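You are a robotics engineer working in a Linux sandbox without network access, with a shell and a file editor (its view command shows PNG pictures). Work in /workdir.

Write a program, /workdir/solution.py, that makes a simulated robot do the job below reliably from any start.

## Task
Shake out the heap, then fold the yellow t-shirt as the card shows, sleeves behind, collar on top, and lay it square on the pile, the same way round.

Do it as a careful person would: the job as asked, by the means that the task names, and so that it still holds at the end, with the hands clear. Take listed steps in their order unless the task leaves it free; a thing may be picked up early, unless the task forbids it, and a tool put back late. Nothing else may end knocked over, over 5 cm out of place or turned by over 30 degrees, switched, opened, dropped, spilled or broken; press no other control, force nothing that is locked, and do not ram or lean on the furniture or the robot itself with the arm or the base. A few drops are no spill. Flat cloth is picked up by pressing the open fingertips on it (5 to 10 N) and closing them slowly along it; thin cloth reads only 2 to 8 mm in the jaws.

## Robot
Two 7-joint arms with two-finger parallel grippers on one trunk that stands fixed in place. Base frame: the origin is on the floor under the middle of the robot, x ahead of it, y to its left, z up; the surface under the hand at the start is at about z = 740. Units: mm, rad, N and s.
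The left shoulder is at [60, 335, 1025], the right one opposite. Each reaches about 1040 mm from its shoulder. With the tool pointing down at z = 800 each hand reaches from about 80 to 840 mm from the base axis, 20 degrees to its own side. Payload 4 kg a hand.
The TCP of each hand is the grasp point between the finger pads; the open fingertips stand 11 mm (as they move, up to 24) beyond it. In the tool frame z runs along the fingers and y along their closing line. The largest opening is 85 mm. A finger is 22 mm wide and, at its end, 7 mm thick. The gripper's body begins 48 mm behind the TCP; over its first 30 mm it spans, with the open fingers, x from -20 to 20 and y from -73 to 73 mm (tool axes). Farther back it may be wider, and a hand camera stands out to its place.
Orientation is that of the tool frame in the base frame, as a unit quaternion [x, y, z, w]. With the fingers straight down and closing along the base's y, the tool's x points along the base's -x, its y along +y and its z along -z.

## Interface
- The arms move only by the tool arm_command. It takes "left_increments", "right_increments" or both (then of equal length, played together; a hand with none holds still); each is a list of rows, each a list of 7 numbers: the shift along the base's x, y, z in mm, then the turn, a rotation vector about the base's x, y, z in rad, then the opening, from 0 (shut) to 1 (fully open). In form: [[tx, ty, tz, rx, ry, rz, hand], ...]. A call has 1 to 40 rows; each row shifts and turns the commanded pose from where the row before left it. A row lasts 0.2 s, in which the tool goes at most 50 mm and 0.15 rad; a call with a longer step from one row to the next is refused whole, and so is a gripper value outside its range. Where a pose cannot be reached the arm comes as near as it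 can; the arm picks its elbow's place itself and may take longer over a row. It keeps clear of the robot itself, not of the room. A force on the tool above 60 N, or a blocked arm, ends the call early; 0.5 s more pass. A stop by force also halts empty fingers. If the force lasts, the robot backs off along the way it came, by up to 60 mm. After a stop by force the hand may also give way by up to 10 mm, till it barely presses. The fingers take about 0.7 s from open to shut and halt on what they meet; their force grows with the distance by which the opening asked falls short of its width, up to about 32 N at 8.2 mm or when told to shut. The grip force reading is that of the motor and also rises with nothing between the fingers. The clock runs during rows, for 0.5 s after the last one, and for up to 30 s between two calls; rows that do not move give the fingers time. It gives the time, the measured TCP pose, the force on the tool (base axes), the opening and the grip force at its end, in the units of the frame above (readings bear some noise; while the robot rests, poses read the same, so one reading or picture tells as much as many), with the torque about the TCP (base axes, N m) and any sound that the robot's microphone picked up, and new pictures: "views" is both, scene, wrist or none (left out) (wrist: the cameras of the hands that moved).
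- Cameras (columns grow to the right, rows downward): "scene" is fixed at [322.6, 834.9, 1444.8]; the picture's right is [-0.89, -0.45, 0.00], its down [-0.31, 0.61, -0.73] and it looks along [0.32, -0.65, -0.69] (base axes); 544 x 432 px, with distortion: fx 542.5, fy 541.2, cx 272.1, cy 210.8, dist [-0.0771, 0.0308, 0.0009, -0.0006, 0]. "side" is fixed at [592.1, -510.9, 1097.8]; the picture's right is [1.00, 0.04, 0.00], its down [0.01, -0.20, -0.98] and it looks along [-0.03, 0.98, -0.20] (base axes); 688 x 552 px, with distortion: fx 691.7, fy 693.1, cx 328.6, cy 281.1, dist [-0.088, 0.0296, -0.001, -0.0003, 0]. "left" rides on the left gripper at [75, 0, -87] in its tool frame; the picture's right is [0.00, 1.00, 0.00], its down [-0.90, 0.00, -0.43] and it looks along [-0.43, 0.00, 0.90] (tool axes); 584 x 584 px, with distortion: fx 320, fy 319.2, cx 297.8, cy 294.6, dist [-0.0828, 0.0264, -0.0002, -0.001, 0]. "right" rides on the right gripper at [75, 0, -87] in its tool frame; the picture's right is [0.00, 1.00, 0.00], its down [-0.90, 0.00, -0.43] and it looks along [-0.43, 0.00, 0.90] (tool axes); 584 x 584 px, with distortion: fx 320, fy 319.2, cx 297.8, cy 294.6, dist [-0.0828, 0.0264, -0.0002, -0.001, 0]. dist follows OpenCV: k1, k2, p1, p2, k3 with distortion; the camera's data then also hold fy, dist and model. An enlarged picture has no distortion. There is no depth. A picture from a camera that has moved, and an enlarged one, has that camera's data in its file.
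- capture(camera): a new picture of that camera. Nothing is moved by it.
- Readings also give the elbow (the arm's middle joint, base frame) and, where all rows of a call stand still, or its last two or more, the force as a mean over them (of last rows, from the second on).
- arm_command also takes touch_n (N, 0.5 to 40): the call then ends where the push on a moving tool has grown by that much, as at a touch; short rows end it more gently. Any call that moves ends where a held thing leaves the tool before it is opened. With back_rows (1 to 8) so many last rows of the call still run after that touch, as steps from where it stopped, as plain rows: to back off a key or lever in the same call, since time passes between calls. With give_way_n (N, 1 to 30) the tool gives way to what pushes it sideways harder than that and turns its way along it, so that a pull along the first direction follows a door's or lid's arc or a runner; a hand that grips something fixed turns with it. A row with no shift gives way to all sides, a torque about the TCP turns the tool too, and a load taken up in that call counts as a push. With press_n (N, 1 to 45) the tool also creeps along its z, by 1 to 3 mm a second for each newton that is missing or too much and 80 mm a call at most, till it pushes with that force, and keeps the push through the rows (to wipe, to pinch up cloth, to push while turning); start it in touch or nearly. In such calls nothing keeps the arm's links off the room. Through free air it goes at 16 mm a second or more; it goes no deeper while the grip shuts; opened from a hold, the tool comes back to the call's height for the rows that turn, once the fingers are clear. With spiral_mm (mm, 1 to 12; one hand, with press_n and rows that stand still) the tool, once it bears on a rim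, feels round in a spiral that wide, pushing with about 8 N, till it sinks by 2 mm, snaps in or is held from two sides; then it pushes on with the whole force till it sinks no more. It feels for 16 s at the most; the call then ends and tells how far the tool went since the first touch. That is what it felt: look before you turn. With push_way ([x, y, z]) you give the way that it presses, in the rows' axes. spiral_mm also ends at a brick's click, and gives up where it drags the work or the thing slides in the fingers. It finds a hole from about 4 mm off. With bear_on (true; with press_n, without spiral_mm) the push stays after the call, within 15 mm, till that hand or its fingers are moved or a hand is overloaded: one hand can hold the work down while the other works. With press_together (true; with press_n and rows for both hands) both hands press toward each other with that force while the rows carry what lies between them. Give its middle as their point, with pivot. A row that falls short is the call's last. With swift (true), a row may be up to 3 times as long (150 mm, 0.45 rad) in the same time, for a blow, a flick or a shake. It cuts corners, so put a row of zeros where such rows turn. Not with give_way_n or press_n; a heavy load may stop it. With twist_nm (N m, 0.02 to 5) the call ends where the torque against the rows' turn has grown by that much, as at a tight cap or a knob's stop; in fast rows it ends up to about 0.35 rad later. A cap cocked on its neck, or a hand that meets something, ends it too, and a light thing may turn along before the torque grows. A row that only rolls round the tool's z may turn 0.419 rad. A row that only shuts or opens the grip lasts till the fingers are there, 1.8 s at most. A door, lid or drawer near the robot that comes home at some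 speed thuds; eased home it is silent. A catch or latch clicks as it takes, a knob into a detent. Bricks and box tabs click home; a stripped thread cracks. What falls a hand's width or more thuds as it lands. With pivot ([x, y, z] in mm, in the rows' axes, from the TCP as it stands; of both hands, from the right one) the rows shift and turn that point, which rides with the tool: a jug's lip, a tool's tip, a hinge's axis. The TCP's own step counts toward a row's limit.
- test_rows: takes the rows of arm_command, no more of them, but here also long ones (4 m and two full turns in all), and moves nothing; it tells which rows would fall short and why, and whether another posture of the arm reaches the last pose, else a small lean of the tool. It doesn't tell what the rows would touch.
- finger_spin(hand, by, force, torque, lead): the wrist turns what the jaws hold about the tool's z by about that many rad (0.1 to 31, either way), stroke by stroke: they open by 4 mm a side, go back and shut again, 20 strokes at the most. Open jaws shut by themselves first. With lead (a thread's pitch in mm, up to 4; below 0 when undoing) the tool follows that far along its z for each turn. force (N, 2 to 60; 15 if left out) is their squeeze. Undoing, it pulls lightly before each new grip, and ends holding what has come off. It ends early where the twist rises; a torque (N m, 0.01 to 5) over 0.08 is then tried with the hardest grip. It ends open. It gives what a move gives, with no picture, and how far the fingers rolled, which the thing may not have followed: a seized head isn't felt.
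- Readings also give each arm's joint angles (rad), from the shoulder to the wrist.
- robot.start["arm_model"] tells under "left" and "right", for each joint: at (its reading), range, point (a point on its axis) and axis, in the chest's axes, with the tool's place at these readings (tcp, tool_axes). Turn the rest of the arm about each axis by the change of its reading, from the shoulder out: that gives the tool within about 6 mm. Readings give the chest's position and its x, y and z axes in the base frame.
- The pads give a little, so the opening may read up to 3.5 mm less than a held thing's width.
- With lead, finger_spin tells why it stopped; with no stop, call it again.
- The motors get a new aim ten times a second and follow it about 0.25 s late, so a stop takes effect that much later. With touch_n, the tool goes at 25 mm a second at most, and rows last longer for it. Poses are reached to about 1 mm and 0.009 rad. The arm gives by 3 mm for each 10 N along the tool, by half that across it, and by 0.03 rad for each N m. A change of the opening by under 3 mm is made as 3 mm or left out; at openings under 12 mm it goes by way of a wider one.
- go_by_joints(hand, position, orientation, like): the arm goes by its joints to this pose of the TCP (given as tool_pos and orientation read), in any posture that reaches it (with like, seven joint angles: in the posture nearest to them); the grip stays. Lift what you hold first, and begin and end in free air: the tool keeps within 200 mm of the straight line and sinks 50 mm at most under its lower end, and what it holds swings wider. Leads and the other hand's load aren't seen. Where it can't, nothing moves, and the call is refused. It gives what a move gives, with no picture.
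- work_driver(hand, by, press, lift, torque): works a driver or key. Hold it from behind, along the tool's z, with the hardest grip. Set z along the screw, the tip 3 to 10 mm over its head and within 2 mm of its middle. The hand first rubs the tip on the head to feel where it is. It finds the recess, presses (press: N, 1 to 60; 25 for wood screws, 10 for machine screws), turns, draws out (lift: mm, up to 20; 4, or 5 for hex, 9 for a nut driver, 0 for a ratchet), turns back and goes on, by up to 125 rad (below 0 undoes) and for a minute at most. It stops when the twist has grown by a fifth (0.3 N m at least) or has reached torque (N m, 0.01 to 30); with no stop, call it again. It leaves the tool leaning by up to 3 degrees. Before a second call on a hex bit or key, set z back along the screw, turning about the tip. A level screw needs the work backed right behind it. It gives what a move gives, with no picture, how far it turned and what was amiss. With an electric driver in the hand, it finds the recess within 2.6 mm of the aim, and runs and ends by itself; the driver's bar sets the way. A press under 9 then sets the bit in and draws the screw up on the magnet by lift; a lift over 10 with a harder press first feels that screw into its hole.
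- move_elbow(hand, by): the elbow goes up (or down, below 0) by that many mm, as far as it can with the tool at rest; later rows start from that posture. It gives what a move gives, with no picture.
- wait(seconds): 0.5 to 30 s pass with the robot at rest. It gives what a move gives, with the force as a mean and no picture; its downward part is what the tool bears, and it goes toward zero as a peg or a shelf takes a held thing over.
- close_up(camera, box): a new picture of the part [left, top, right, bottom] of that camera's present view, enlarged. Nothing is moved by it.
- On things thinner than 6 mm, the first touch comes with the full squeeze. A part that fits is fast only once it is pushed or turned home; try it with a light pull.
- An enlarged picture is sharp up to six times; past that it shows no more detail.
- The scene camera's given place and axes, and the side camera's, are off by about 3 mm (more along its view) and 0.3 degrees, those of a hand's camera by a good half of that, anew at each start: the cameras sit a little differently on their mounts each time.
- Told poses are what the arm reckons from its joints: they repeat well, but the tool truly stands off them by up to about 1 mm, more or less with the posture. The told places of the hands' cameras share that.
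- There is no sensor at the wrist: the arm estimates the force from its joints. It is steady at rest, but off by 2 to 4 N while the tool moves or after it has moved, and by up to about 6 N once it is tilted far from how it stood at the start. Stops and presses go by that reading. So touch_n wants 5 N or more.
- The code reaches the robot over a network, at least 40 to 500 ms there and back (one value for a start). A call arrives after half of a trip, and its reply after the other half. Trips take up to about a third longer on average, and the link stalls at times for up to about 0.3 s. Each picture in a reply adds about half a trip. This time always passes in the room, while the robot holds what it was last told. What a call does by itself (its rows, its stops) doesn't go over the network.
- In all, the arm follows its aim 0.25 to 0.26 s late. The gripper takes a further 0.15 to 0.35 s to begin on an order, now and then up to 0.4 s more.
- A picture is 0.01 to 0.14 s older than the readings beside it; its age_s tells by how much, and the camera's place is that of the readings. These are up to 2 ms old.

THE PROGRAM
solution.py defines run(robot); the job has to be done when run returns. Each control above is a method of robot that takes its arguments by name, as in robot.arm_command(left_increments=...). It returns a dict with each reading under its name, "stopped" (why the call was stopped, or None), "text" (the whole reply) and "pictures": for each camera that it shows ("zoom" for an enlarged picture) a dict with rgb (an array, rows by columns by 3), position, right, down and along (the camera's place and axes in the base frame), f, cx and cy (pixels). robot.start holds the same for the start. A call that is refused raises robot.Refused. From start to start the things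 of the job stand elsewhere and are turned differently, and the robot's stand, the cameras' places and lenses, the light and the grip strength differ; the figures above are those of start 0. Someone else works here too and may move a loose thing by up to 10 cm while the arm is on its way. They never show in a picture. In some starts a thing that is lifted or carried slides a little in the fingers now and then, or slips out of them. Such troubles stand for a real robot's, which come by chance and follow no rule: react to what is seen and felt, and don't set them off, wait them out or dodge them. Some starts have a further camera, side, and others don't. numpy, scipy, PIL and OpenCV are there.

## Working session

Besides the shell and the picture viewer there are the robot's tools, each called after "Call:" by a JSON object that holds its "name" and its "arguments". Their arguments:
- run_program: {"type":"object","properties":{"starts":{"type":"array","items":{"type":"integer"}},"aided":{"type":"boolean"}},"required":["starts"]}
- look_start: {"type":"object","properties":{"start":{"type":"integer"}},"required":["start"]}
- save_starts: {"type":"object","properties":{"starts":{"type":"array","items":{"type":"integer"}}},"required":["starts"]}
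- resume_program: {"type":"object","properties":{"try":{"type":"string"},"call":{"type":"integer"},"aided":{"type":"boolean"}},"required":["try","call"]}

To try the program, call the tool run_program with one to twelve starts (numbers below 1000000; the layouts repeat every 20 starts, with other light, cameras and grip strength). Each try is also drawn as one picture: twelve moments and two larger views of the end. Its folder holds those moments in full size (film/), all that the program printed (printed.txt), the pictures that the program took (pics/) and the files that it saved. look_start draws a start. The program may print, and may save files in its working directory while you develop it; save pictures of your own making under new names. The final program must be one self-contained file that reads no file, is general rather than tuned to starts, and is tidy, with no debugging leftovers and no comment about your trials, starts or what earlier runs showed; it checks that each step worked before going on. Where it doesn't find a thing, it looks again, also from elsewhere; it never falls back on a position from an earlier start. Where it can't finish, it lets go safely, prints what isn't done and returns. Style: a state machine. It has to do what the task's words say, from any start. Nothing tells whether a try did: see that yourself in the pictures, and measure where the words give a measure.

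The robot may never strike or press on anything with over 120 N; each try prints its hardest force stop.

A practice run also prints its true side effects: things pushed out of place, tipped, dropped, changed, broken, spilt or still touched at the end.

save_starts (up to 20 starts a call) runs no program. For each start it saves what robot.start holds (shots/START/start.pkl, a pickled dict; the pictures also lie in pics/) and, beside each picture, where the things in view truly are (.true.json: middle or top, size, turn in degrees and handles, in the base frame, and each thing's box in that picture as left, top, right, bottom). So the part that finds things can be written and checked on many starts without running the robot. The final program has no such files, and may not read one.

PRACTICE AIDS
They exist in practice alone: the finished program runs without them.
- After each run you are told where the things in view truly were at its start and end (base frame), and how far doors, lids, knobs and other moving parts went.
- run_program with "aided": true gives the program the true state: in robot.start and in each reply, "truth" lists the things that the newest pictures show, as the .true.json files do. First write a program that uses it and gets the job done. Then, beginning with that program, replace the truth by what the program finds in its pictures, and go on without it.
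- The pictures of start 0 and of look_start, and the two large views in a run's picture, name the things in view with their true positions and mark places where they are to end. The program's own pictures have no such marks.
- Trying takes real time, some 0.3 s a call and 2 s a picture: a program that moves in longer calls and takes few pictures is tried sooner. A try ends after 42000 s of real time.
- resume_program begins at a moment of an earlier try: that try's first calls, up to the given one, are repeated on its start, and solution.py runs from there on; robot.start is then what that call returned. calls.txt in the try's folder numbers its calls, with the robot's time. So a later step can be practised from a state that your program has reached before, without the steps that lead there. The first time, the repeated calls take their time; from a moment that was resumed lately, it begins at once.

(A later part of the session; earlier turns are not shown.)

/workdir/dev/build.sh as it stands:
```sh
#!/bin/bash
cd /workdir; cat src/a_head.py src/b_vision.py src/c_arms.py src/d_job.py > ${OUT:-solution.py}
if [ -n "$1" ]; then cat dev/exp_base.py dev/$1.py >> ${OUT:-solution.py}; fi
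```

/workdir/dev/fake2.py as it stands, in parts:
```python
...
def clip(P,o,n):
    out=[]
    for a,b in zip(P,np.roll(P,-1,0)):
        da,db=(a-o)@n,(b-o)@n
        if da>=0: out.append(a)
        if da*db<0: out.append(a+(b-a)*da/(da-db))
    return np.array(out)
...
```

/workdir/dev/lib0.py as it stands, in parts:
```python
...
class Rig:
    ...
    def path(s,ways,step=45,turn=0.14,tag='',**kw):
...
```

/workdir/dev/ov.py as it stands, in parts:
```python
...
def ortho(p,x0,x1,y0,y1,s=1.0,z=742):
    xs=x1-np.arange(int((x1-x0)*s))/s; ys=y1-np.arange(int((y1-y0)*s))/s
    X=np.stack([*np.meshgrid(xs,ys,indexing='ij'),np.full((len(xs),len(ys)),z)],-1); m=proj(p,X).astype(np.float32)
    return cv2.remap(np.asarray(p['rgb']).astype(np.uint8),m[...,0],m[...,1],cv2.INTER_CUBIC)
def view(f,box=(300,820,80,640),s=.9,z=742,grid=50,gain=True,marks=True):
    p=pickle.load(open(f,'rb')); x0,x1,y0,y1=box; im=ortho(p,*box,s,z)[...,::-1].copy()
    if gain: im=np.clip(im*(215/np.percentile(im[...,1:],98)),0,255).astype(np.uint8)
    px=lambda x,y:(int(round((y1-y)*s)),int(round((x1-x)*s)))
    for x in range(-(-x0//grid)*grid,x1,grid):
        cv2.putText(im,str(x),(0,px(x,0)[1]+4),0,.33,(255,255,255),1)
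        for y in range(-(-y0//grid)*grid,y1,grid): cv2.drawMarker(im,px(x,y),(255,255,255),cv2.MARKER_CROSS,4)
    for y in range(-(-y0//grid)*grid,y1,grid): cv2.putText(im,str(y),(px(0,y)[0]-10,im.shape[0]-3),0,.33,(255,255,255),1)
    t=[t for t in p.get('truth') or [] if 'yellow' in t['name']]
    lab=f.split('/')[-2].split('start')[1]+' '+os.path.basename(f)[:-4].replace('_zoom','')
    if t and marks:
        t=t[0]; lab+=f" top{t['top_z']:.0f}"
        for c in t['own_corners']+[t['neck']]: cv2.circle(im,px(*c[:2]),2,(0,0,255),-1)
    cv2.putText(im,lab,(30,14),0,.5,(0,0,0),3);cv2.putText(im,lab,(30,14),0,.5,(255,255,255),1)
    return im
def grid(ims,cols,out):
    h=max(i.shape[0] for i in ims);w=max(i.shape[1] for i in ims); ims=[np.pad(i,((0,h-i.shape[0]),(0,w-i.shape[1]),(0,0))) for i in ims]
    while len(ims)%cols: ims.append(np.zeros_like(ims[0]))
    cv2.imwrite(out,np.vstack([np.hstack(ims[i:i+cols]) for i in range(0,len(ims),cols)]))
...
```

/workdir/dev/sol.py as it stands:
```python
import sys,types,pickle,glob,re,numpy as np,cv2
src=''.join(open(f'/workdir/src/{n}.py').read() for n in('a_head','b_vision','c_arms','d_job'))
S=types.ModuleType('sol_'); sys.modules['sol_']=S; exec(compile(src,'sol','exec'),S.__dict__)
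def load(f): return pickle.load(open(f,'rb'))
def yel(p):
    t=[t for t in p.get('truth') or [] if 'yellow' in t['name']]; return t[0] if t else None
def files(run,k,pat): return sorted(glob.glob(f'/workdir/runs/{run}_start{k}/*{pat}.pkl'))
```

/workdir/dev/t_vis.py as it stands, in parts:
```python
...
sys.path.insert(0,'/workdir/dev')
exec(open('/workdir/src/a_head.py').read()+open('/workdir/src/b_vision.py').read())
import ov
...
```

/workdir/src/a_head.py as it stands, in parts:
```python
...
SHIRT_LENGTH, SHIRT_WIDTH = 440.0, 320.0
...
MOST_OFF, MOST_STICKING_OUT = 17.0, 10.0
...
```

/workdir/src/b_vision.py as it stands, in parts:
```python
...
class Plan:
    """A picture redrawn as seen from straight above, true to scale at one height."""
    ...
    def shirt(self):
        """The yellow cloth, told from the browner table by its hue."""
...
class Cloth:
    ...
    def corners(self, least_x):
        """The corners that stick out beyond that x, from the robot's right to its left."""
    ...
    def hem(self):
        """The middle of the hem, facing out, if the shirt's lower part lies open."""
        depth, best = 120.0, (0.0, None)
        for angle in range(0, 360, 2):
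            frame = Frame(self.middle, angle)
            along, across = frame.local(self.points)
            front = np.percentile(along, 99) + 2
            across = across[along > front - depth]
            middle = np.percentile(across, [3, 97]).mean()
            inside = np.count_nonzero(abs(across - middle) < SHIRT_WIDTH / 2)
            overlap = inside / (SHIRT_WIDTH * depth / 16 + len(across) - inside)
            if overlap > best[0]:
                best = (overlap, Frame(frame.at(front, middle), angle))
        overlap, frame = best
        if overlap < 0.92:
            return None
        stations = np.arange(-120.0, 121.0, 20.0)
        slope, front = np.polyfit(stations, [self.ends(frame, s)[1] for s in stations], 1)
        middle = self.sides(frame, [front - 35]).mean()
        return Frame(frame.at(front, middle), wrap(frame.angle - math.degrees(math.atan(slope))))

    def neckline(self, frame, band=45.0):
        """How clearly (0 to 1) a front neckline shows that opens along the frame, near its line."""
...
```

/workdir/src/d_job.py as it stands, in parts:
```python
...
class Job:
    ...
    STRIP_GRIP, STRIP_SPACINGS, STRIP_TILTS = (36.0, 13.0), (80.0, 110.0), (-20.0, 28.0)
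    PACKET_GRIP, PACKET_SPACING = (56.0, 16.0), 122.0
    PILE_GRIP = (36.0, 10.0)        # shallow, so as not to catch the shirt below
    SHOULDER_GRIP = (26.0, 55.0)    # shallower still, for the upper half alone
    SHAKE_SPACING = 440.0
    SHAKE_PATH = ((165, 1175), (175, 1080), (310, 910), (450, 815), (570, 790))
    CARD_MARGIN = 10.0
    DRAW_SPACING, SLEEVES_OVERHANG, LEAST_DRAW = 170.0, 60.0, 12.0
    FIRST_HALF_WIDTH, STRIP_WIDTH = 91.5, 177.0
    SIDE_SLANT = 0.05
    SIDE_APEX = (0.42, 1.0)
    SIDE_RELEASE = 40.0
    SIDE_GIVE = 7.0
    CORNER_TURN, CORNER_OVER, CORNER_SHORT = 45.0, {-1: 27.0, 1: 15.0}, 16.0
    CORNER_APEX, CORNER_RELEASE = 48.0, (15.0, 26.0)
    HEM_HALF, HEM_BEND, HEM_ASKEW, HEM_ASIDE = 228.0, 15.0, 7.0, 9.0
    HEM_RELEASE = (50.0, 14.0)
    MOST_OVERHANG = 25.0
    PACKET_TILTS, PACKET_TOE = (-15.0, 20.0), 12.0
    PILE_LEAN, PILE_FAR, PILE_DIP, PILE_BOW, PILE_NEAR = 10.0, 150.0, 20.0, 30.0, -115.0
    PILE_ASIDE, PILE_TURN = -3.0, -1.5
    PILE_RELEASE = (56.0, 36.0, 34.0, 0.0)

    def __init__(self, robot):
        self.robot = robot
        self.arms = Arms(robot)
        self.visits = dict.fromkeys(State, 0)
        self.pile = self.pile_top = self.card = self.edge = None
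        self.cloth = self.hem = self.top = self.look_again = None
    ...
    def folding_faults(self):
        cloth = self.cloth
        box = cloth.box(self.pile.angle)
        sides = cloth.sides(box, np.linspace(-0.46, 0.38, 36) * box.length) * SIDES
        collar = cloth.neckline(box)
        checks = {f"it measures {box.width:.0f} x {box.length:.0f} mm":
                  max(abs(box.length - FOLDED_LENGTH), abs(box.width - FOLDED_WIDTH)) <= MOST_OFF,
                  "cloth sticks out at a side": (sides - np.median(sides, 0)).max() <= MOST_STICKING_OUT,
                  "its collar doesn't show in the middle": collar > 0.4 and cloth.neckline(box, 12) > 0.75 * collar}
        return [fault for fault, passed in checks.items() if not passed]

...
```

```bash
cd /workdir; cp -r src src_023
python3 - <<'E'
import re
p='src/d_job.py'; s=open(p).read()
s=s.replace('FIRST_HALF_WIDTH, STRIP_WIDTH = 91.5, 177.0','FIRST_HALF_WIDTH, STRIP_WIDTH = 92.0, 177.0')
s=s.replace('PILE_ASIDE, PILE_TURN = -3.0, -1.5','PILE_ASIDE, PILE_TURN = -2.0, -1.0')
s=s.replace('''                  "its collar doesn't show in the middle": collar > 0.4 and cloth.neckline(box, 12) > 0.75 * collar}''',
'''                  "its collar doesn't show in the middle":
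                  collar > 0.4 and cloth.neckline(box, MOST_OFF) > 0.75 * collar}''')
open(p,'w').write(s)
p='src/b_vision.py'; s=open(p).read()
s=s.replace('        if overlap < 0.92:\n','        if overlap < 0.92 or self.area < 0.57 * SHIRT_LENGTH * SHIRT_WIDTH:\n')
open(p,'w').write(s)
p='dev/exp16.py'; s=open(p).read()
s=s.replace('>4200','>12000')
open(p,'w').write(s)
E
grep -h "assess .* hem (" runs/0{17,19,21,23}_start*/log.txt | awk '{print $2, $NF}' | sort -k2 -n | head -20
diff src_023/d_job.py src/d_job.py; diff src_023/b_vision.py src/b_vision.py
```

```text
FOLD_SLEEVE -16.1)
FOLD_SLEEVE -13.1)
FOLD_SLEEVE -12.4)
FOLD_SLEEVE -11.5)
FOLD_SLEEVE -10.5)
FOLD_SLEEVE -5.4)
FOLD_SLEEVE -5.2)
FOLD_SLEEVE -4.7)
FOLD_SLEEVE -4.2)
FOLD_SLEEVE -2.1)
FOLD_SLEEVE -1.6)
SPREAD None
SPREAD None
SPREAD None
SPREAD None
SPREAD None
SPREAD None
SPREAD None
SPREAD None
SPREAD None
56c56
<     FIRST_HALF_WIDTH, STRIP_WIDTH = 91.5, 177.0
---
>     FIRST_HALF_WIDTH, STRIP_WIDTH = 92.0, 177.0
68c68
<     PILE_ASIDE, PILE_TURN = -3.0, -1.5
---
>     PILE_ASIDE, PILE_TURN = -2.0, -1.0
637c637,638
<                   "its collar doesn't show in the middle": collar > 0.4 and cloth.neckline(box, 12) > 0.75 * collar}
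---
>                   "its collar doesn't show in the middle":
>                   collar > 0.4 and cloth.neckline(box, MOST_OFF) > 0.75 * collar}
157c157
<         if overlap < 0.92:
---
>         if overlap < 0.92 or self.area < 0.57 * SHIRT_LENGTH * SHIRT_WIDTH:
```

```bash
cd /workdir; cat dev/t_hemset.py | head -40; grep -h "assess " runs/023_start*/log.txt | grep -v "^\[" | cut -c1-140
```

```text
# cache masks of all assess views, with truth where there is one
import sys; sys.path.insert(0,'/workdir/dev')
from sol import *
import os
out=[]
for d in sorted(glob.glob('/workdir/runs/01[3-9]_start*')+glob.glob('/workdir/runs/02*_start*')):
    if not os.path.exists(d+'/log.txt'): continue
    log=open(d+'/log.txt').read(); last=None
    m=re.search(r'edge ([\d.]+)',log); edge=float(m[1]) if m else 347
    fi=log.find('FORCED')
    for n,f in enumerate(sorted(glob.glob(d+'/*assess_leftzoom.pkl'),key=lambda f:int(os.path.basename(f).split('_')[0]))):
        p=load(f); t=yel(p); c=S.Plan(p,742).shirt()
        if c is None: continue
        if last is not None and (last^c.mask).sum()<2500: continue
        last=c.mask
        nm=os.path.basename(f)[:-4]
        rec=fi>=0 and log.find('truth '+nm)>fi
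        out.append(dict(f=f,name=os.path.basename(d).replace('_start',':')+'/'+str(n),n=n,rec=rec,edge=edge,mask=np.packbits(c.mask),truth=t))
pickle.dump(out,open('/workdir/out/hemset.pkl','wb')); print(len(out),sum(o['rec'] for o in out),sum(o['truth'] is not None for o in out))
     assess SHAKE hem None face_up False top None area 30202.0
     assess SPREAD hem ([590, 288], -78.1) face_up False top None area 94087.0
     assess DRAW_UP hem ([715, 371], 0.9) face_up False top ([280, 369], 0.3) area 138615.0
     assess FOLD_SLEEVE hem ([745, 367], -1.3) face_up False top ([311, 372], -0.3) area 146816.0
     assess SHAKE hem None face_up False top ([311, 370], -2.0) area 58823.0
     assess SPREAD hem ([574, 384], -71.9) face_up True top ([311, 370], -2.0) area 64739.0
     assess SHAKE hem None face_up False top None area 30106.0
     assess SPREAD hem ([497, 267], -95.7) face_up False top None area 90489.0
     assess FOLD_SLEEVE hem ([743, 420], -16.2) face_up False top ([327, 545], -16.7) area 145245.0
     assess SHAKE hem None face_up False top ([330, 557], -18.6) area 67285.0
     assess SHAKE hem None face_up False top None area 29801.0
     assess SPREAD hem ([547, 265], -86.5) face_up True top None area 93791.0
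     assess FOLD_SLEEVE hem ([757, 282], -7.8) face_up False top ([327, 346], -8.6) area 145373.0
     assess SHAKE hem None face_up False top ([337, 336], -5.2) area 62286.0
     assess SHAKE hem None face_up False top ([337, 336], -5.2) area 58985.0
     assess SHAKE hem None face_up False top None area 29644.0
     assess SPREAD hem ([549, 266], -86.4) face_up True top None area 91567.0
     assess FOLD_SLEEVE hem ([737, 360], -10.8) face_up False top ([307, 430], -9.5) area 143915.0
     assess SHAKE hem None face_up False top ([326, 432], -8.6) area 63203.0
     assess SHAKE hem None face_up False top ([326, 432], -8.6) area 59202.0
     assess SHAKE hem None face_up False top None area 30481.0
     assess SPREAD hem ([590, 287], -81.0) face_up False top None area 93258.0
     assess FOLD_SLEEVE hem ([764, 325], -11.0) face_up False top ([337, 407], -10.9) area 141690.0
     assess SHAKE hem None face_up False top ([336, 409], -10.5) area 70358.0
     assess SHAKE hem None face_up False top ([336, 409], -10.5) area 61667.0
     assess SHAKE hem None face_up False top None area 29881.0
     assess SPREAD hem ([535, 260], -86.5) face_up True top None area 94882.0
     assess DRAW_UP hem ([710, 388], 0.6) face_up False top ([275, 389], -0.4) area 132614.0
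     assess FOLD_SLEEVE hem ([731, 387], 0.3) face_up False top ([296, 387], 0.1) area 140729.0
     assess SHAKE hem None face_up False top ([332, 392], -1.6) area 64245.0
```

```bash
cd /workdir/dev; cat t_rec.py; python3 t_rec.py 023 239,224,227,229,230,232 ../out/a.png 0
```

```text
# python3 t_rec.py RUN ks out : every assessed shape with the grips that followed
import sys; sys.path.insert(0,'/workdir/dev')
from sol import *
import ov,os
run,ks,out=sys.argv[1:4]; skip=int(sys.argv[4]) if len(sys.argv)>4 else 0; rows=[]
for k in ks.split(','):
    d=f'/workdir/runs/{run}_start{k}'; L=open(d+'/log.txt').read().split('\n')
    ii=[i for i,l in enumerate(L) if l.startswith('     assess')]; fs=files(run,k,'assess_leftzoom'); row=[]
    for n,(i,f) in enumerate(zip(ii,fs)):
        if n<skip: continue
        s=.3; p=load(f); im=ov.ortho(p,280,850,20,800,s,745)[...,::-1]; im=np.clip(im*(225/np.percentile(im[...,1:],99)),0,255).astype(np.uint8).copy()
        if i+1<len(L) and 'targets' in L[i+1]:
            for h,v in eval(L[i+1].split('targets')[1]).items(): cv2.circle(im,(int((800-v[1])*s),int((850-v[0])*s)),5,(255,0,0) if h=='left' else (0,0,255),1)
        cv2.putText(im,k+' '+L[i].split()[1]+(' up' if 'face_up True' in L[i] else ''),(3,12),0,.4,(255,255,255),1); row.append(im)
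    rows.append(row)
n=min(max(map(len,rows)),8); ims=[]
for r in rows: ims+=r+[r[0]*0]*(-len(r)%n)
ov.grid(ims,n,out)
```

View /workdir/out/a.png

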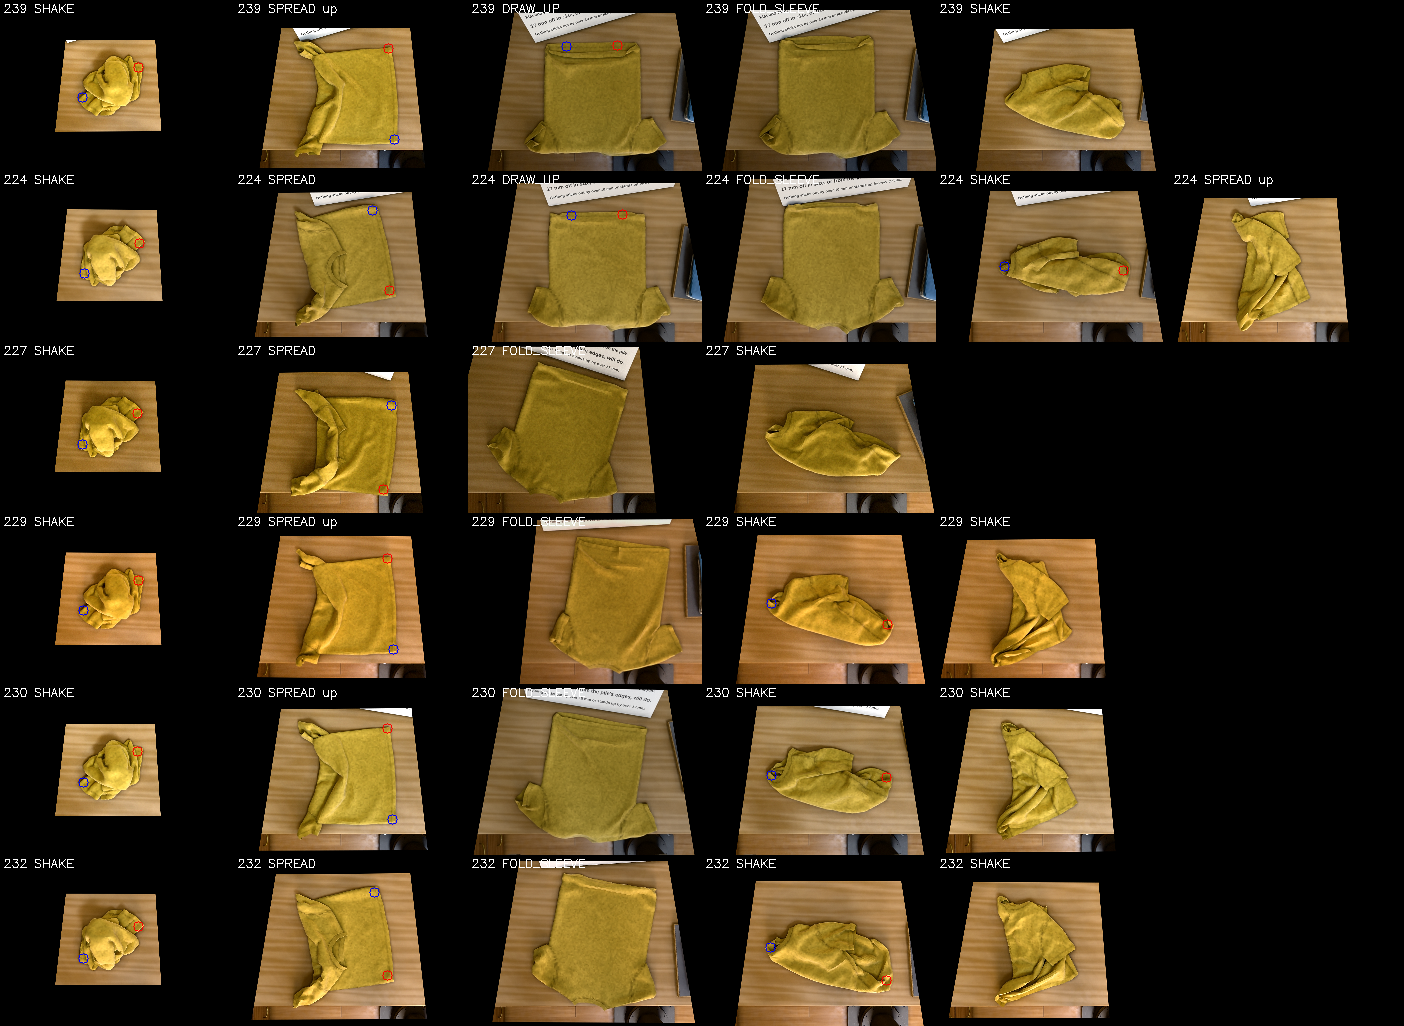

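```bash
cd /workdir/dev; cat sol.py; cat ov.py; cat > t_own.py <<'E'
# python3 t_own.py RUN ks out skip : assessed shapes after the unfold with true corners (hem red, sleeves blue, neck white) and found corners (green)
import sys; sys.path.insert(0,'/workdir/dev')
from sol import *
import ov,os
run,ks,out=sys.argv[1:4]; ims=[]
for k in ks.split(','):
    d=f'/workdir/runs/{run}_start{k}'; num=lambda f:int(os.path.basename(f).split('_')[0])
    i0=min(map(num,glob.glob(d+'/*inspect*.pkl')))
    for f in [f for f in files(run,k,'assess_leftzoom') if num(f)>i0]:
        s=.55; p=load(f); im=ov.ortho(p,300,800,100,720,s,745)[...,::-1]; im=np.clip(im*(225/np.percentile(im[...,1:],99)),0,255).astype(np.uint8).copy()
        P=lambda v:(int((720-v[1])*s),int((800-v[0])*s)); t=yel(p)
        if t:
            for i,v in enumerate(t['own_corners']): cv2.circle(im,P(v),5,(255,0,0) if i>1 else (0,0,255),2)
            cv2.circle(im,P(t['neck']),4,(255,255,255),2)
        c=S.Plan(p,742).shirt()
        for v in c.corners(360): cv2.drawMarker(im,P(v),(0,255,0),0,8,1)
        cv2.putText(im,f'{k} {num(f)}',(3,12),0,.4,(255,255,255),1); ims.append(im)
ims+=[ims[0]*0]*(-len(ims)%4); ov.grid(ims,4,out)
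E
cd /workdir; dev/build.sh; cd dev; python3 t_own.py 023 239,227,224,229,230,232 ../out/a.png
```

```text
import sys,types,pickle,glob,re,numpy as np,cv2
src=''.join(open(f'/workdir/src/{n}.py').read() for n in('a_head','b_vision','c_arms','d_job'))
S=types.ModuleType('sol_'); sys.modules['sol_']=S; exec(compile(src,'sol','exec'),S.__dict__)
def load(f): return pickle.load(open(f,'rb'))
def yel(p):
    t=[t for t in p.get('truth') or [] if 'yellow' in t['name']]; return t[0] if t else None
def files(run,k,pat): return sorted(glob.glob(f'/workdir/runs/{run}_start{k}/*{pat}.pkl'))
import sys,pickle,numpy as np,cv2,os
def proj(p,X):
    d=X-np.array(p['position']); z=d@np.array(p['along']); u=d@np.array(p['right'])/z; v=d@np.array(p['down'])/z
    k=p.get('dist')
    if k is not None and any(k):
        r=u*u+v*v; s=1+k[0]*r+k[1]*r*r; u,v=u*s+2*k[2]*u*v+k[3]*(r+2*u*u),v*s+k[2]*(r+2*v*v)+2*k[3]*u*v
    return np.stack([p['f']*u+p['cx'],p.get('fy',p['f'])*v+p['cy']],-1)
def ortho(p,x0,x1,y0,y1,s=1.0,z=742):
    xs=x1-np.arange(int((x1-x0)*s))/s; ys=y1-np.arange(int((y1-y0)*s))/s
    X=np.stack([*np.meshgrid(xs,ys,indexing='ij'),np.full((len(xs),len(ys)),z)],-1); m=proj(p,X).astype(np.float32)
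    return cv2.remap(np.asarray(p['rgb']).astype(np.uint8),m[...,0],m[...,1],cv2.INTER_CUBIC)
def view(f,box=(300,820,80,640),s=.9,z=742,grid=50,gain=True,marks=True):
    p=pickle.load(open(f,'rb')); x0,x1,y0,y1=box; im=ortho(p,*box,s,z)[...,::-1].copy()
    if gain: im=np.clip(im*(215/np.percentile(im[...,1:],98)),0,255).astype(np.uint8)
    px=lambda x,y:(int(round((y1-y)*s)),int(round((x1-x)*s)))
    for x in range(-(-x0//grid)*grid,x1,grid):
        cv2.putText(im,str(x),(0,px(x,0)[1]+4),0,.33,(255,255,255),1)
        for y in range(-(-y0//grid)*grid,y1,grid): cv2.drawMarker(im,px(x,y),(255,255,255),cv2.MARKER_CROSS,4)
    for y in range(-(-y0//grid)*grid,y1,grid): cv2.putText(im,str(y),(px(0,y)[0]-10,im.shape[0]-3),0,.33,(255,255,255),1)
    t=[t for t in p.get('truth') or [] if 'yellow' in t['name']]
    lab=f.split('/')[-2].split('start')[1]+' '+os.path.basename(f)[:-4].replace('_zoom','')
    if t and marks:
        t=t[0]; lab+=f" top{t['top_z']:.0f}"
        for c in t['own_corners']+[t['neck']]: cv2.circle(im,px(*c[:2]),2,(0,0,255),-1)
    cv2.putText(im,lab,(30,14),0,.5,(0,0,0),3);cv2.putText(im,lab,(30,14),0,.5,(255,255,255),1)
    return im
def grid(ims,cols,out):
    h=max(i.shape[0] for i in ims);w=max(i.shape[1] for i in ims); ims=[np.pad(i,((0,h-i.shape[0]),(0,w-i.shape[1]),(0,0))) for i in ims]
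    while len(ims)%cols: ims.append(np.zeros_like(ims[0]))
    cv2.imwrite(out,np.vstack([np.hstack(ims[i:i+cols]) for i in range(0,len(ims),cols)]))
if __name__=='__main__':
    a=sys.argv; run,ks,names,out,cols=a[1:6]; box=tuple(map(int,a[6].split(','))) if len(a)>6 else (300,820,80,640); s=float(a[7]) if len(a)>7 else .9; z=float(a[8]) if len(a)>8 else 742
    fs=[f'/workdir/runs/{run}_start{k}/{n}.pkl' for k in ks.split(',') for n in names.split(',')]
    grid([view(f,box,s,z) for f in fs if os.path.exists(f)],int(cols),out)
```

View /workdir/out/a.png

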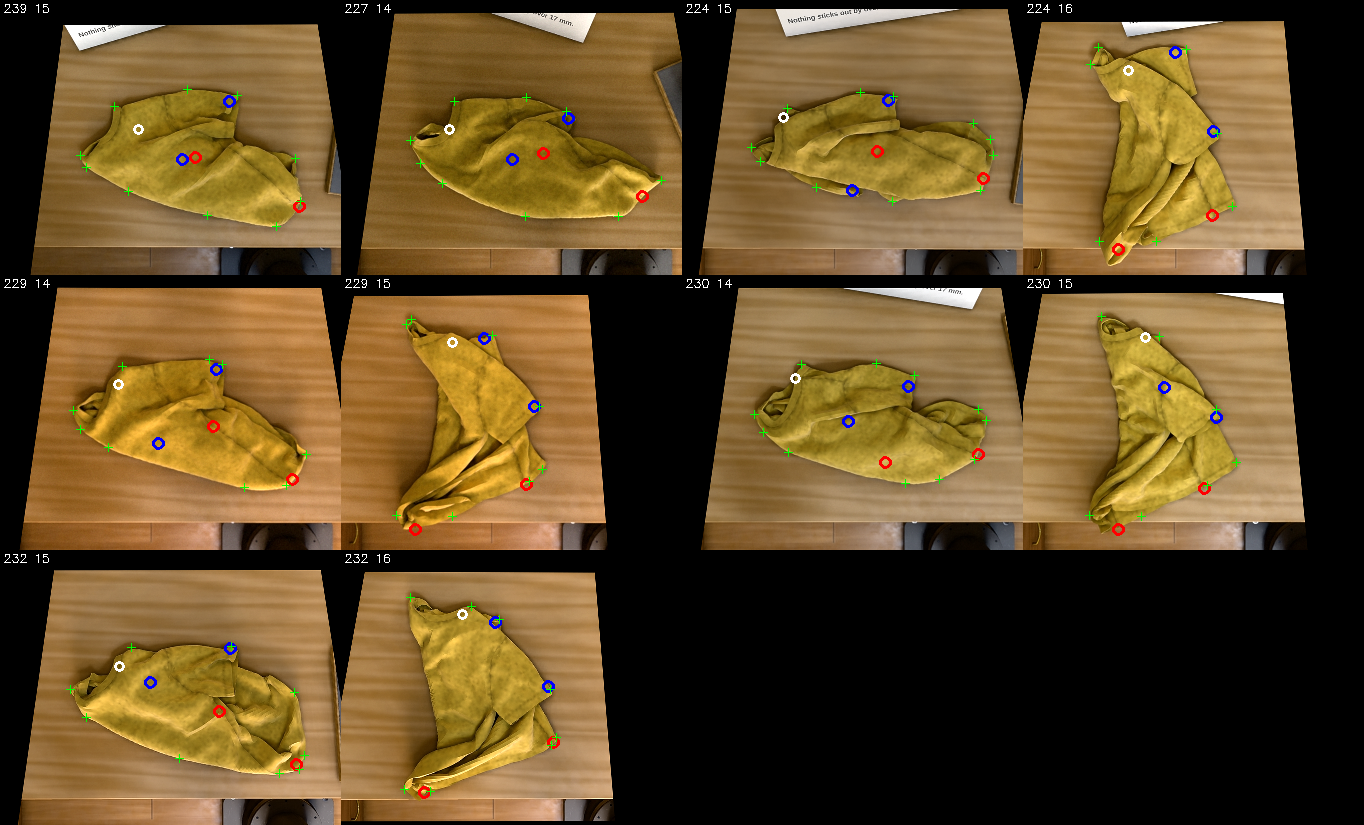

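```bash
cd /workdir; for d in runs/0{13,14,15,17,19,21}_start*; do [ -f $d/log.txt ] || continue; n=$(grep -c "assess SHAKE" $d/log.txt); [ $n -ge 2 ] && echo "$d $(grep '^     assess' $d/log.txt | awk '{printf "%s ", substr($2,1,3)}') | $(tr '\n' ' ' < $d/printed.txt | cut -c1-200)"; done
```

```text
runs/017_start0 SHA SHA SPR SPR SPR SPR SHA SHA SHA SHA  | Trouble in 'shake out the heap': forced (right hand): the held thing left the tool. Missed in 'lay the shirt flat, face down': the left hand caught too little cloth. Missed in 'lay the shirt flat, fac
runs/017_start1 SHA SHA SPR SPR SPR SPR FOL  | Trouble in 'shake out the heap': forced (left hand): the held thing left the tool. Missed in 'lay the shirt flat, face down': the left hand caught too little cloth. flat again 
runs/017_start11 SHA SPR FOL SHA SHA SHA SHA SHA  | Trouble in 'turn the shirt over onto the pile': forced (right hand): the held thing left the tool. Missed in 'shake out the heap': a hand didn't get to the cloth. Missed in 'shake out the heap': a han
runs/017_start12 SHA SPR FOL SHA SHA SHA SHA SHA  | Missed in 'fold the hem up to the collar': the right hand caught too little cloth. Trouble in 'turn the shirt over onto the pile': forced (left hand): the held thing left the tool. Missed in 'shake ou
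runs/017_start2 SHA SPR SHA SPR SHA SPR SPR SPR SPR SHA  | Trouble in 'lay the shirt flat, face down': forced (right hand): the held thing left the tool. out of time 
runs/017_start3 SHA SPR SHA SPR SHA SHA SHA SHA  | Trouble in 'lay the shirt flat, face down': forced (left hand): the held thing left the tool. Trouble in 'lay the shirt flat, face down': the left hand holds no cloth. Missed in 'shake out the heap': 
runs/017_start5 SHA SPR SHA FOL  | Trouble in 'lay the shirt flat, face down': forced (right hand): the held thing left the tool. flat again 
runs/017_start6 SHA SPR SHA SHA SHA SHA SHA  | Trouble in 'lay the shirt flat, face down': forced (left hand): the held thing left the tool. Missed in 'shake out the heap': a hand didn't get to the cloth. Missed in 'shake out the heap': a hand did
runs/017_start7 SHA SPR SPR SPR SPR SHA SHA SHA SPR SPR SPR  | Trouble in 'lay the shirt flat, face down': forced (right hand): the held thing left the tool. Trouble in 'lay the shirt flat, face down': the right hand can't reach [645. 534.]. Trouble in 'lay the s
runs/017_start9 SHA SPR SPR SPR SPR SHA SPR SPR SPR  | Trouble in 'lay the shirt flat, face down': forced (left hand): the held thing left the tool. Trouble in 'lay the shirt flat, face down': the right hand can't reach [749. 442.]. Trouble in 'lay the sh
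runs/019_start131 SHA SPR FOL SHA SHA SHA  | Missed in 'fold the hem up to the collar': the right hand caught too little cloth. Trouble in 'fold the hem up to the collar': the right hand holds no cloth. Not done: shake out the heap, and what fol
runs/021_start0 SHA SHA SPR FOL  | Trouble in 'shake out the heap': forced (right hand): the held thing left the tool. flat again 
runs/021_start2 SHA SPR SHA SHA SHA SHA SPR FOL  | Trouble in 'lay the shirt flat, face down': forced (right hand): the held thing left the tool. flat again 
runs/021_start3 SHA SPR SHA SHA SPR SPR FOL  | Trouble in 'lay the shirt flat, face down': forced (left hand): the held thing left the tool. flat again 
runs/021_start6 SHA SPR SHA SHA SPR SPR SPR FOL  | Trouble in 'lay the shirt flat, face down': forced (left hand): the held thing left the tool. Trouble in 'lay the shirt flat, face down': stopped in row 18 (left hand): the held thing left the tool; t
runs/021_start7 SHA SPR SPR SPR SPR SPR SPR SHA SPR SPR SPR FOL  | Trouble in 'lay the shirt flat, face down': forced (right hand): the held thing left the tool. Trouble in 'shake out the heap': stopped in row 14 (left hand): the arm was blocked (arm near the other a
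runs/021_start9 SHA SPR SHA SHA SPR SPR FOL  | Trouble in 'lay the shirt flat, face down': forced (left hand): the held thing left the tool. flat again 
```

```bash
cd /workdir/dev; python3 t_rec.py 021 2,3,6,9 ../out/a.png 2
```

```text
(no output)
```

View /workdir/out/a.png

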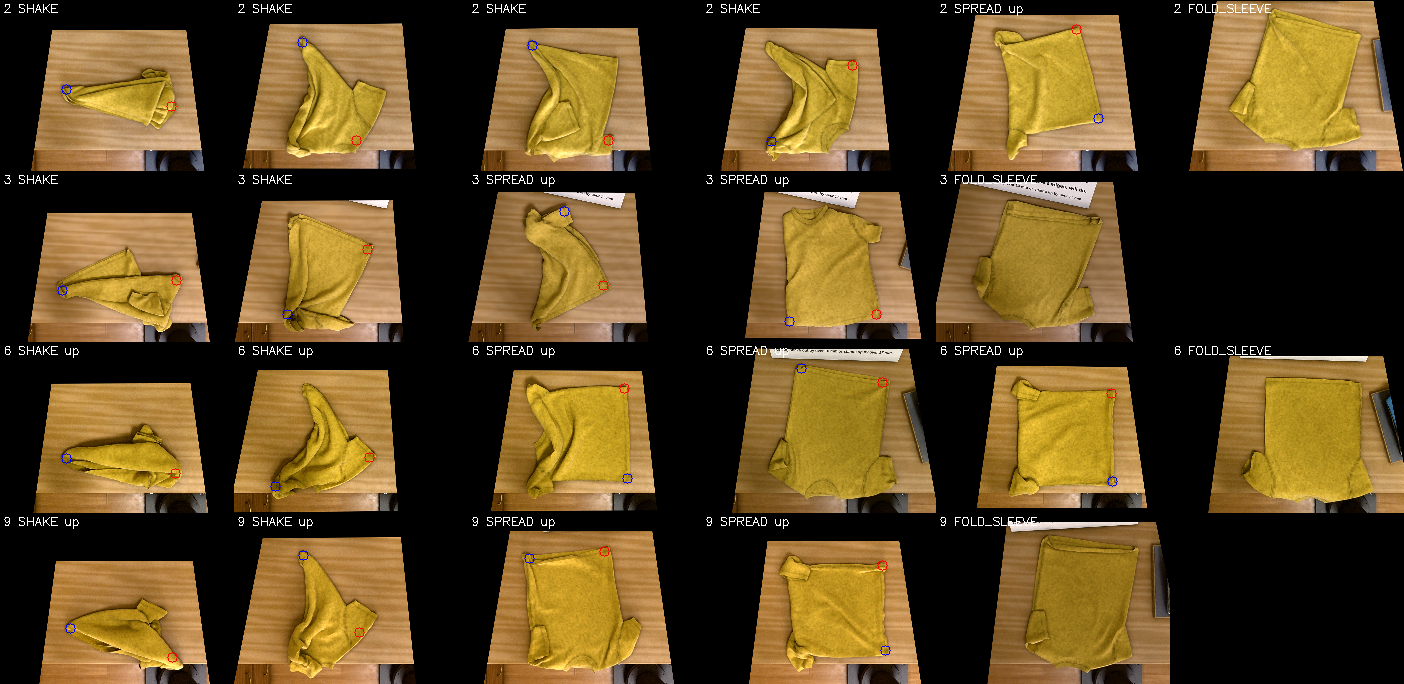

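```bash
cd /workdir; for s in 021_start9 021_start3 023_start230; do echo == $s; grep -E "^\[shake\]|^\[shake.shake_b|assess [A-Z]|targets" runs/$s/log.txt | sed -E 's/ J\[[^]]*\]//g; s/real=[0-9]+ //' | cut -c1-170 | awk '/assess SHAKE/{n++} n>=2' | head -34; done
```

```text
== 021_start9
     assess SHAKE hem None face_up True top None area 49734.0
     targets {'left': [464, 564, 740, 74, 0, 0], 'right': [368, 225, 740, 74, 0, 0]}
[shake] #45 t=113 l:[517,550,1182] F[-2,2,-1] w3.2 g33 r:[520,207,1179] F[3,-1,-1] w4.8 g34
[shake] #46 t=114 l:[517,575,1181] F[-1,0,0] w3.2 g34 r:[519,183,1180] F[2,1,0] w4.8 g34
[shake] #47 t=115 l:[518,597,1181] F[-3,-5,0] w3.2 g34 r:[519,161,1180] F[1,5,0] w4.8 g34
[shake.shake_between] #48 t=118 l:[518,587,1181] F[0,-2,-2] w3.2 g34 r:[519,171,1180] F[1,2,-1] w4.8 g34
[shake] #49 t=125 l:[694,568,786] F[0,1,0] w3.2 g34 r:[376,568,784] F[4,-1,0] w4.5 g34
     assess SHAKE hem None face_up True top None area 63249.0
     targets {'left': [708, 568, 740, 36, 0, 0], 'right': [453, 383, 740, 36, 18, 13]}
[shake] #57 t=150 l:[516,534,1179] F[0,2,-2] w3.5 g12 r:[520,225,1178] F[0,-1,-2] w4.0 g6
[shake] #58 t=151 l:[517,558,1178] F[0,-2,-1] w3.5 g12 r:[520,202,1177] F[1,1,1] w4.0 g6
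[shake] #59 t=152 l:[518,578,1179] F[-2,-10,0] w3.5 g12 r:[517,181,1179] F[1,10,-2] w4.8 g9
[shake.shake_between] #60 t=155 l:[517,569,1178] F[-1,-4,0] w3.5 g11 r:[519,188,1178] F[2,5,0] w4.5 g7
[shake] #61 t=162 l:[692,571,784] F[-2,2,-2] w3.5 g12 r:[374,567,782] F[1,-1,2] w4.0 g6
     assess SPREAD hem ([723, 469], 5.7) face_up True top None area 125281.0
     targets {'left': [699, 595, 740, 96, 0, 0], 'right': [721, 346, 740, 75, 16, 60]}
     assess SPREAD hem ([526, 192], -88.5) face_up True top None area 104918.0
     targets {'left': [392, 189, 740, 137, 0, 0], 'right': [674, 198, 740, 47, 12, 13]}
     assess FOLD_SLEEVE hem ([759, 285], -8.3) face_up False top ([330, 354], -9.1) area 137215.0
== 021_start3
     assess SHAKE hem None face_up False top None area 59015.0
     targets {'left': [452, 593, 740, 95, 0, 0], 'right': [484, 212, 740, 95, 0, 0]}
[shake] #43 t=118 l:[517,566,1181] F[1,-1,0] w3.7 g36 r:[520,193,1181] F[-1,0,0] w5.3 g36
[shake] #44 t=119 l:[518,589,1181] F[0,-6,-1] w3.7 g36 r:[519,170,1180] F[0,4,0] w5.3 g36
[shake.shake_between] #45 t=122 l:[517,578,1180] F[0,-2,-1] w3.7 g36 r:[520,180,1180] F[-1,0,1] w5.3 g36
[shake] #46 t=130 l:[682,570,785] F[1,-2,0] w3.7 g36 r:[365,568,786] F[0,0,0] w4.8 g36
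     assess SHAKE hem None face_up False top None area 82282.0
     targets {'left': [373, 622, 740, 129, 0, 0], 'right': [590, 354, 740, 93, -2, 42]}
[shake] #54 t=157 l:[518,546,1181] F[1,-1,-1] w6.0 g12 r:[520,210,1178] F[-1,1,1] w3.7 g8
[shake] #55 t=158 l:[519,571,1181] F[2,-2,-1] w6.0 g11 r:[521,185,1178] F[-3,0,-1] w3.7 g8
[shake] #56 t=160 l:[519,596,1181] F[0,-4,0] w6.0 g11 r:[520,162,1178] F[-1,4,2] w3.7 g7
[shake] #57 t=161 l:[520,597,1182] F[0,-4,-1] w6.0 g10 r:[520,160,1177] F[-1,4,0] w3.7 g7
[shake.shake_between] #58 t=164 l:[519,597,1182] F[1,-5,-2] w4.8 g35 r:[520,159,1177] F[-1,4,0] w3.7 g8
[shake] #59 t=171 l:[684,568,786] F[1,-3,0] w4.8 g36 r:[365,568,782] F[-1,-1,1] w3.7 g7
     assess SPREAD hem ([600, 399], -58.1) face_up True top None area 65458.0
     targets {'left': [714, 478, 740, 32, 0, 0], 'right': [470, 347, 740, 32, 15, 10]}
     assess SPREAD hem ([339, 362], -175.6) face_up True top None area 113090.0
     targets {'left': [349, 509, 740, 49, 0, 0], 'right': [371, 217, 740, 139, 0, 0]}
     assess FOLD_SLEEVE hem ([724, 407], -12.3) face_up False top ([319, 560], -21.9) area 132862.0
== 023_start230
     assess SHAKE hem None face_up False top ([326, 432], -8.6) area 63203.0
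     targets {'left': [546, 568, 740, 89, 0, 0], 'right': [537, 186, 740, 89, 0, 0]}
[shake] #107 t=235 l:[518,566,1183] F[-1,-1,1] w4.8 g20 r:[520,191,1178] F[-2,1,-3] w4.1 g32
[shake] #108 t=236 l:[519,591,1183] F[1,-2,0] w4.8 g20 r:[520,167,1178] F[-2,1,-2] w4.1 g31
[shake] #109 t=237 l:[519,600,1182] F[0,-2,0] w4.8 g20 r:[520,157,1177] F[-3,1,-2] w4.1 g32
[shake.shake_between] #110 t=240 l:[519,600,1182] F[0,-2,0] w4.8 g21 r:[520,157,1178] F[-2,2,-2] w4.1 g32
[shake] #111 t=247 l:[693,569,787] F[0,-1,0] w4.3 g20 r:[374,567,783] F[-2,1,0] w4.1 g32
     assess SHAKE hem None face_up False top ([326, 432], -8.6) area 59202.0
```

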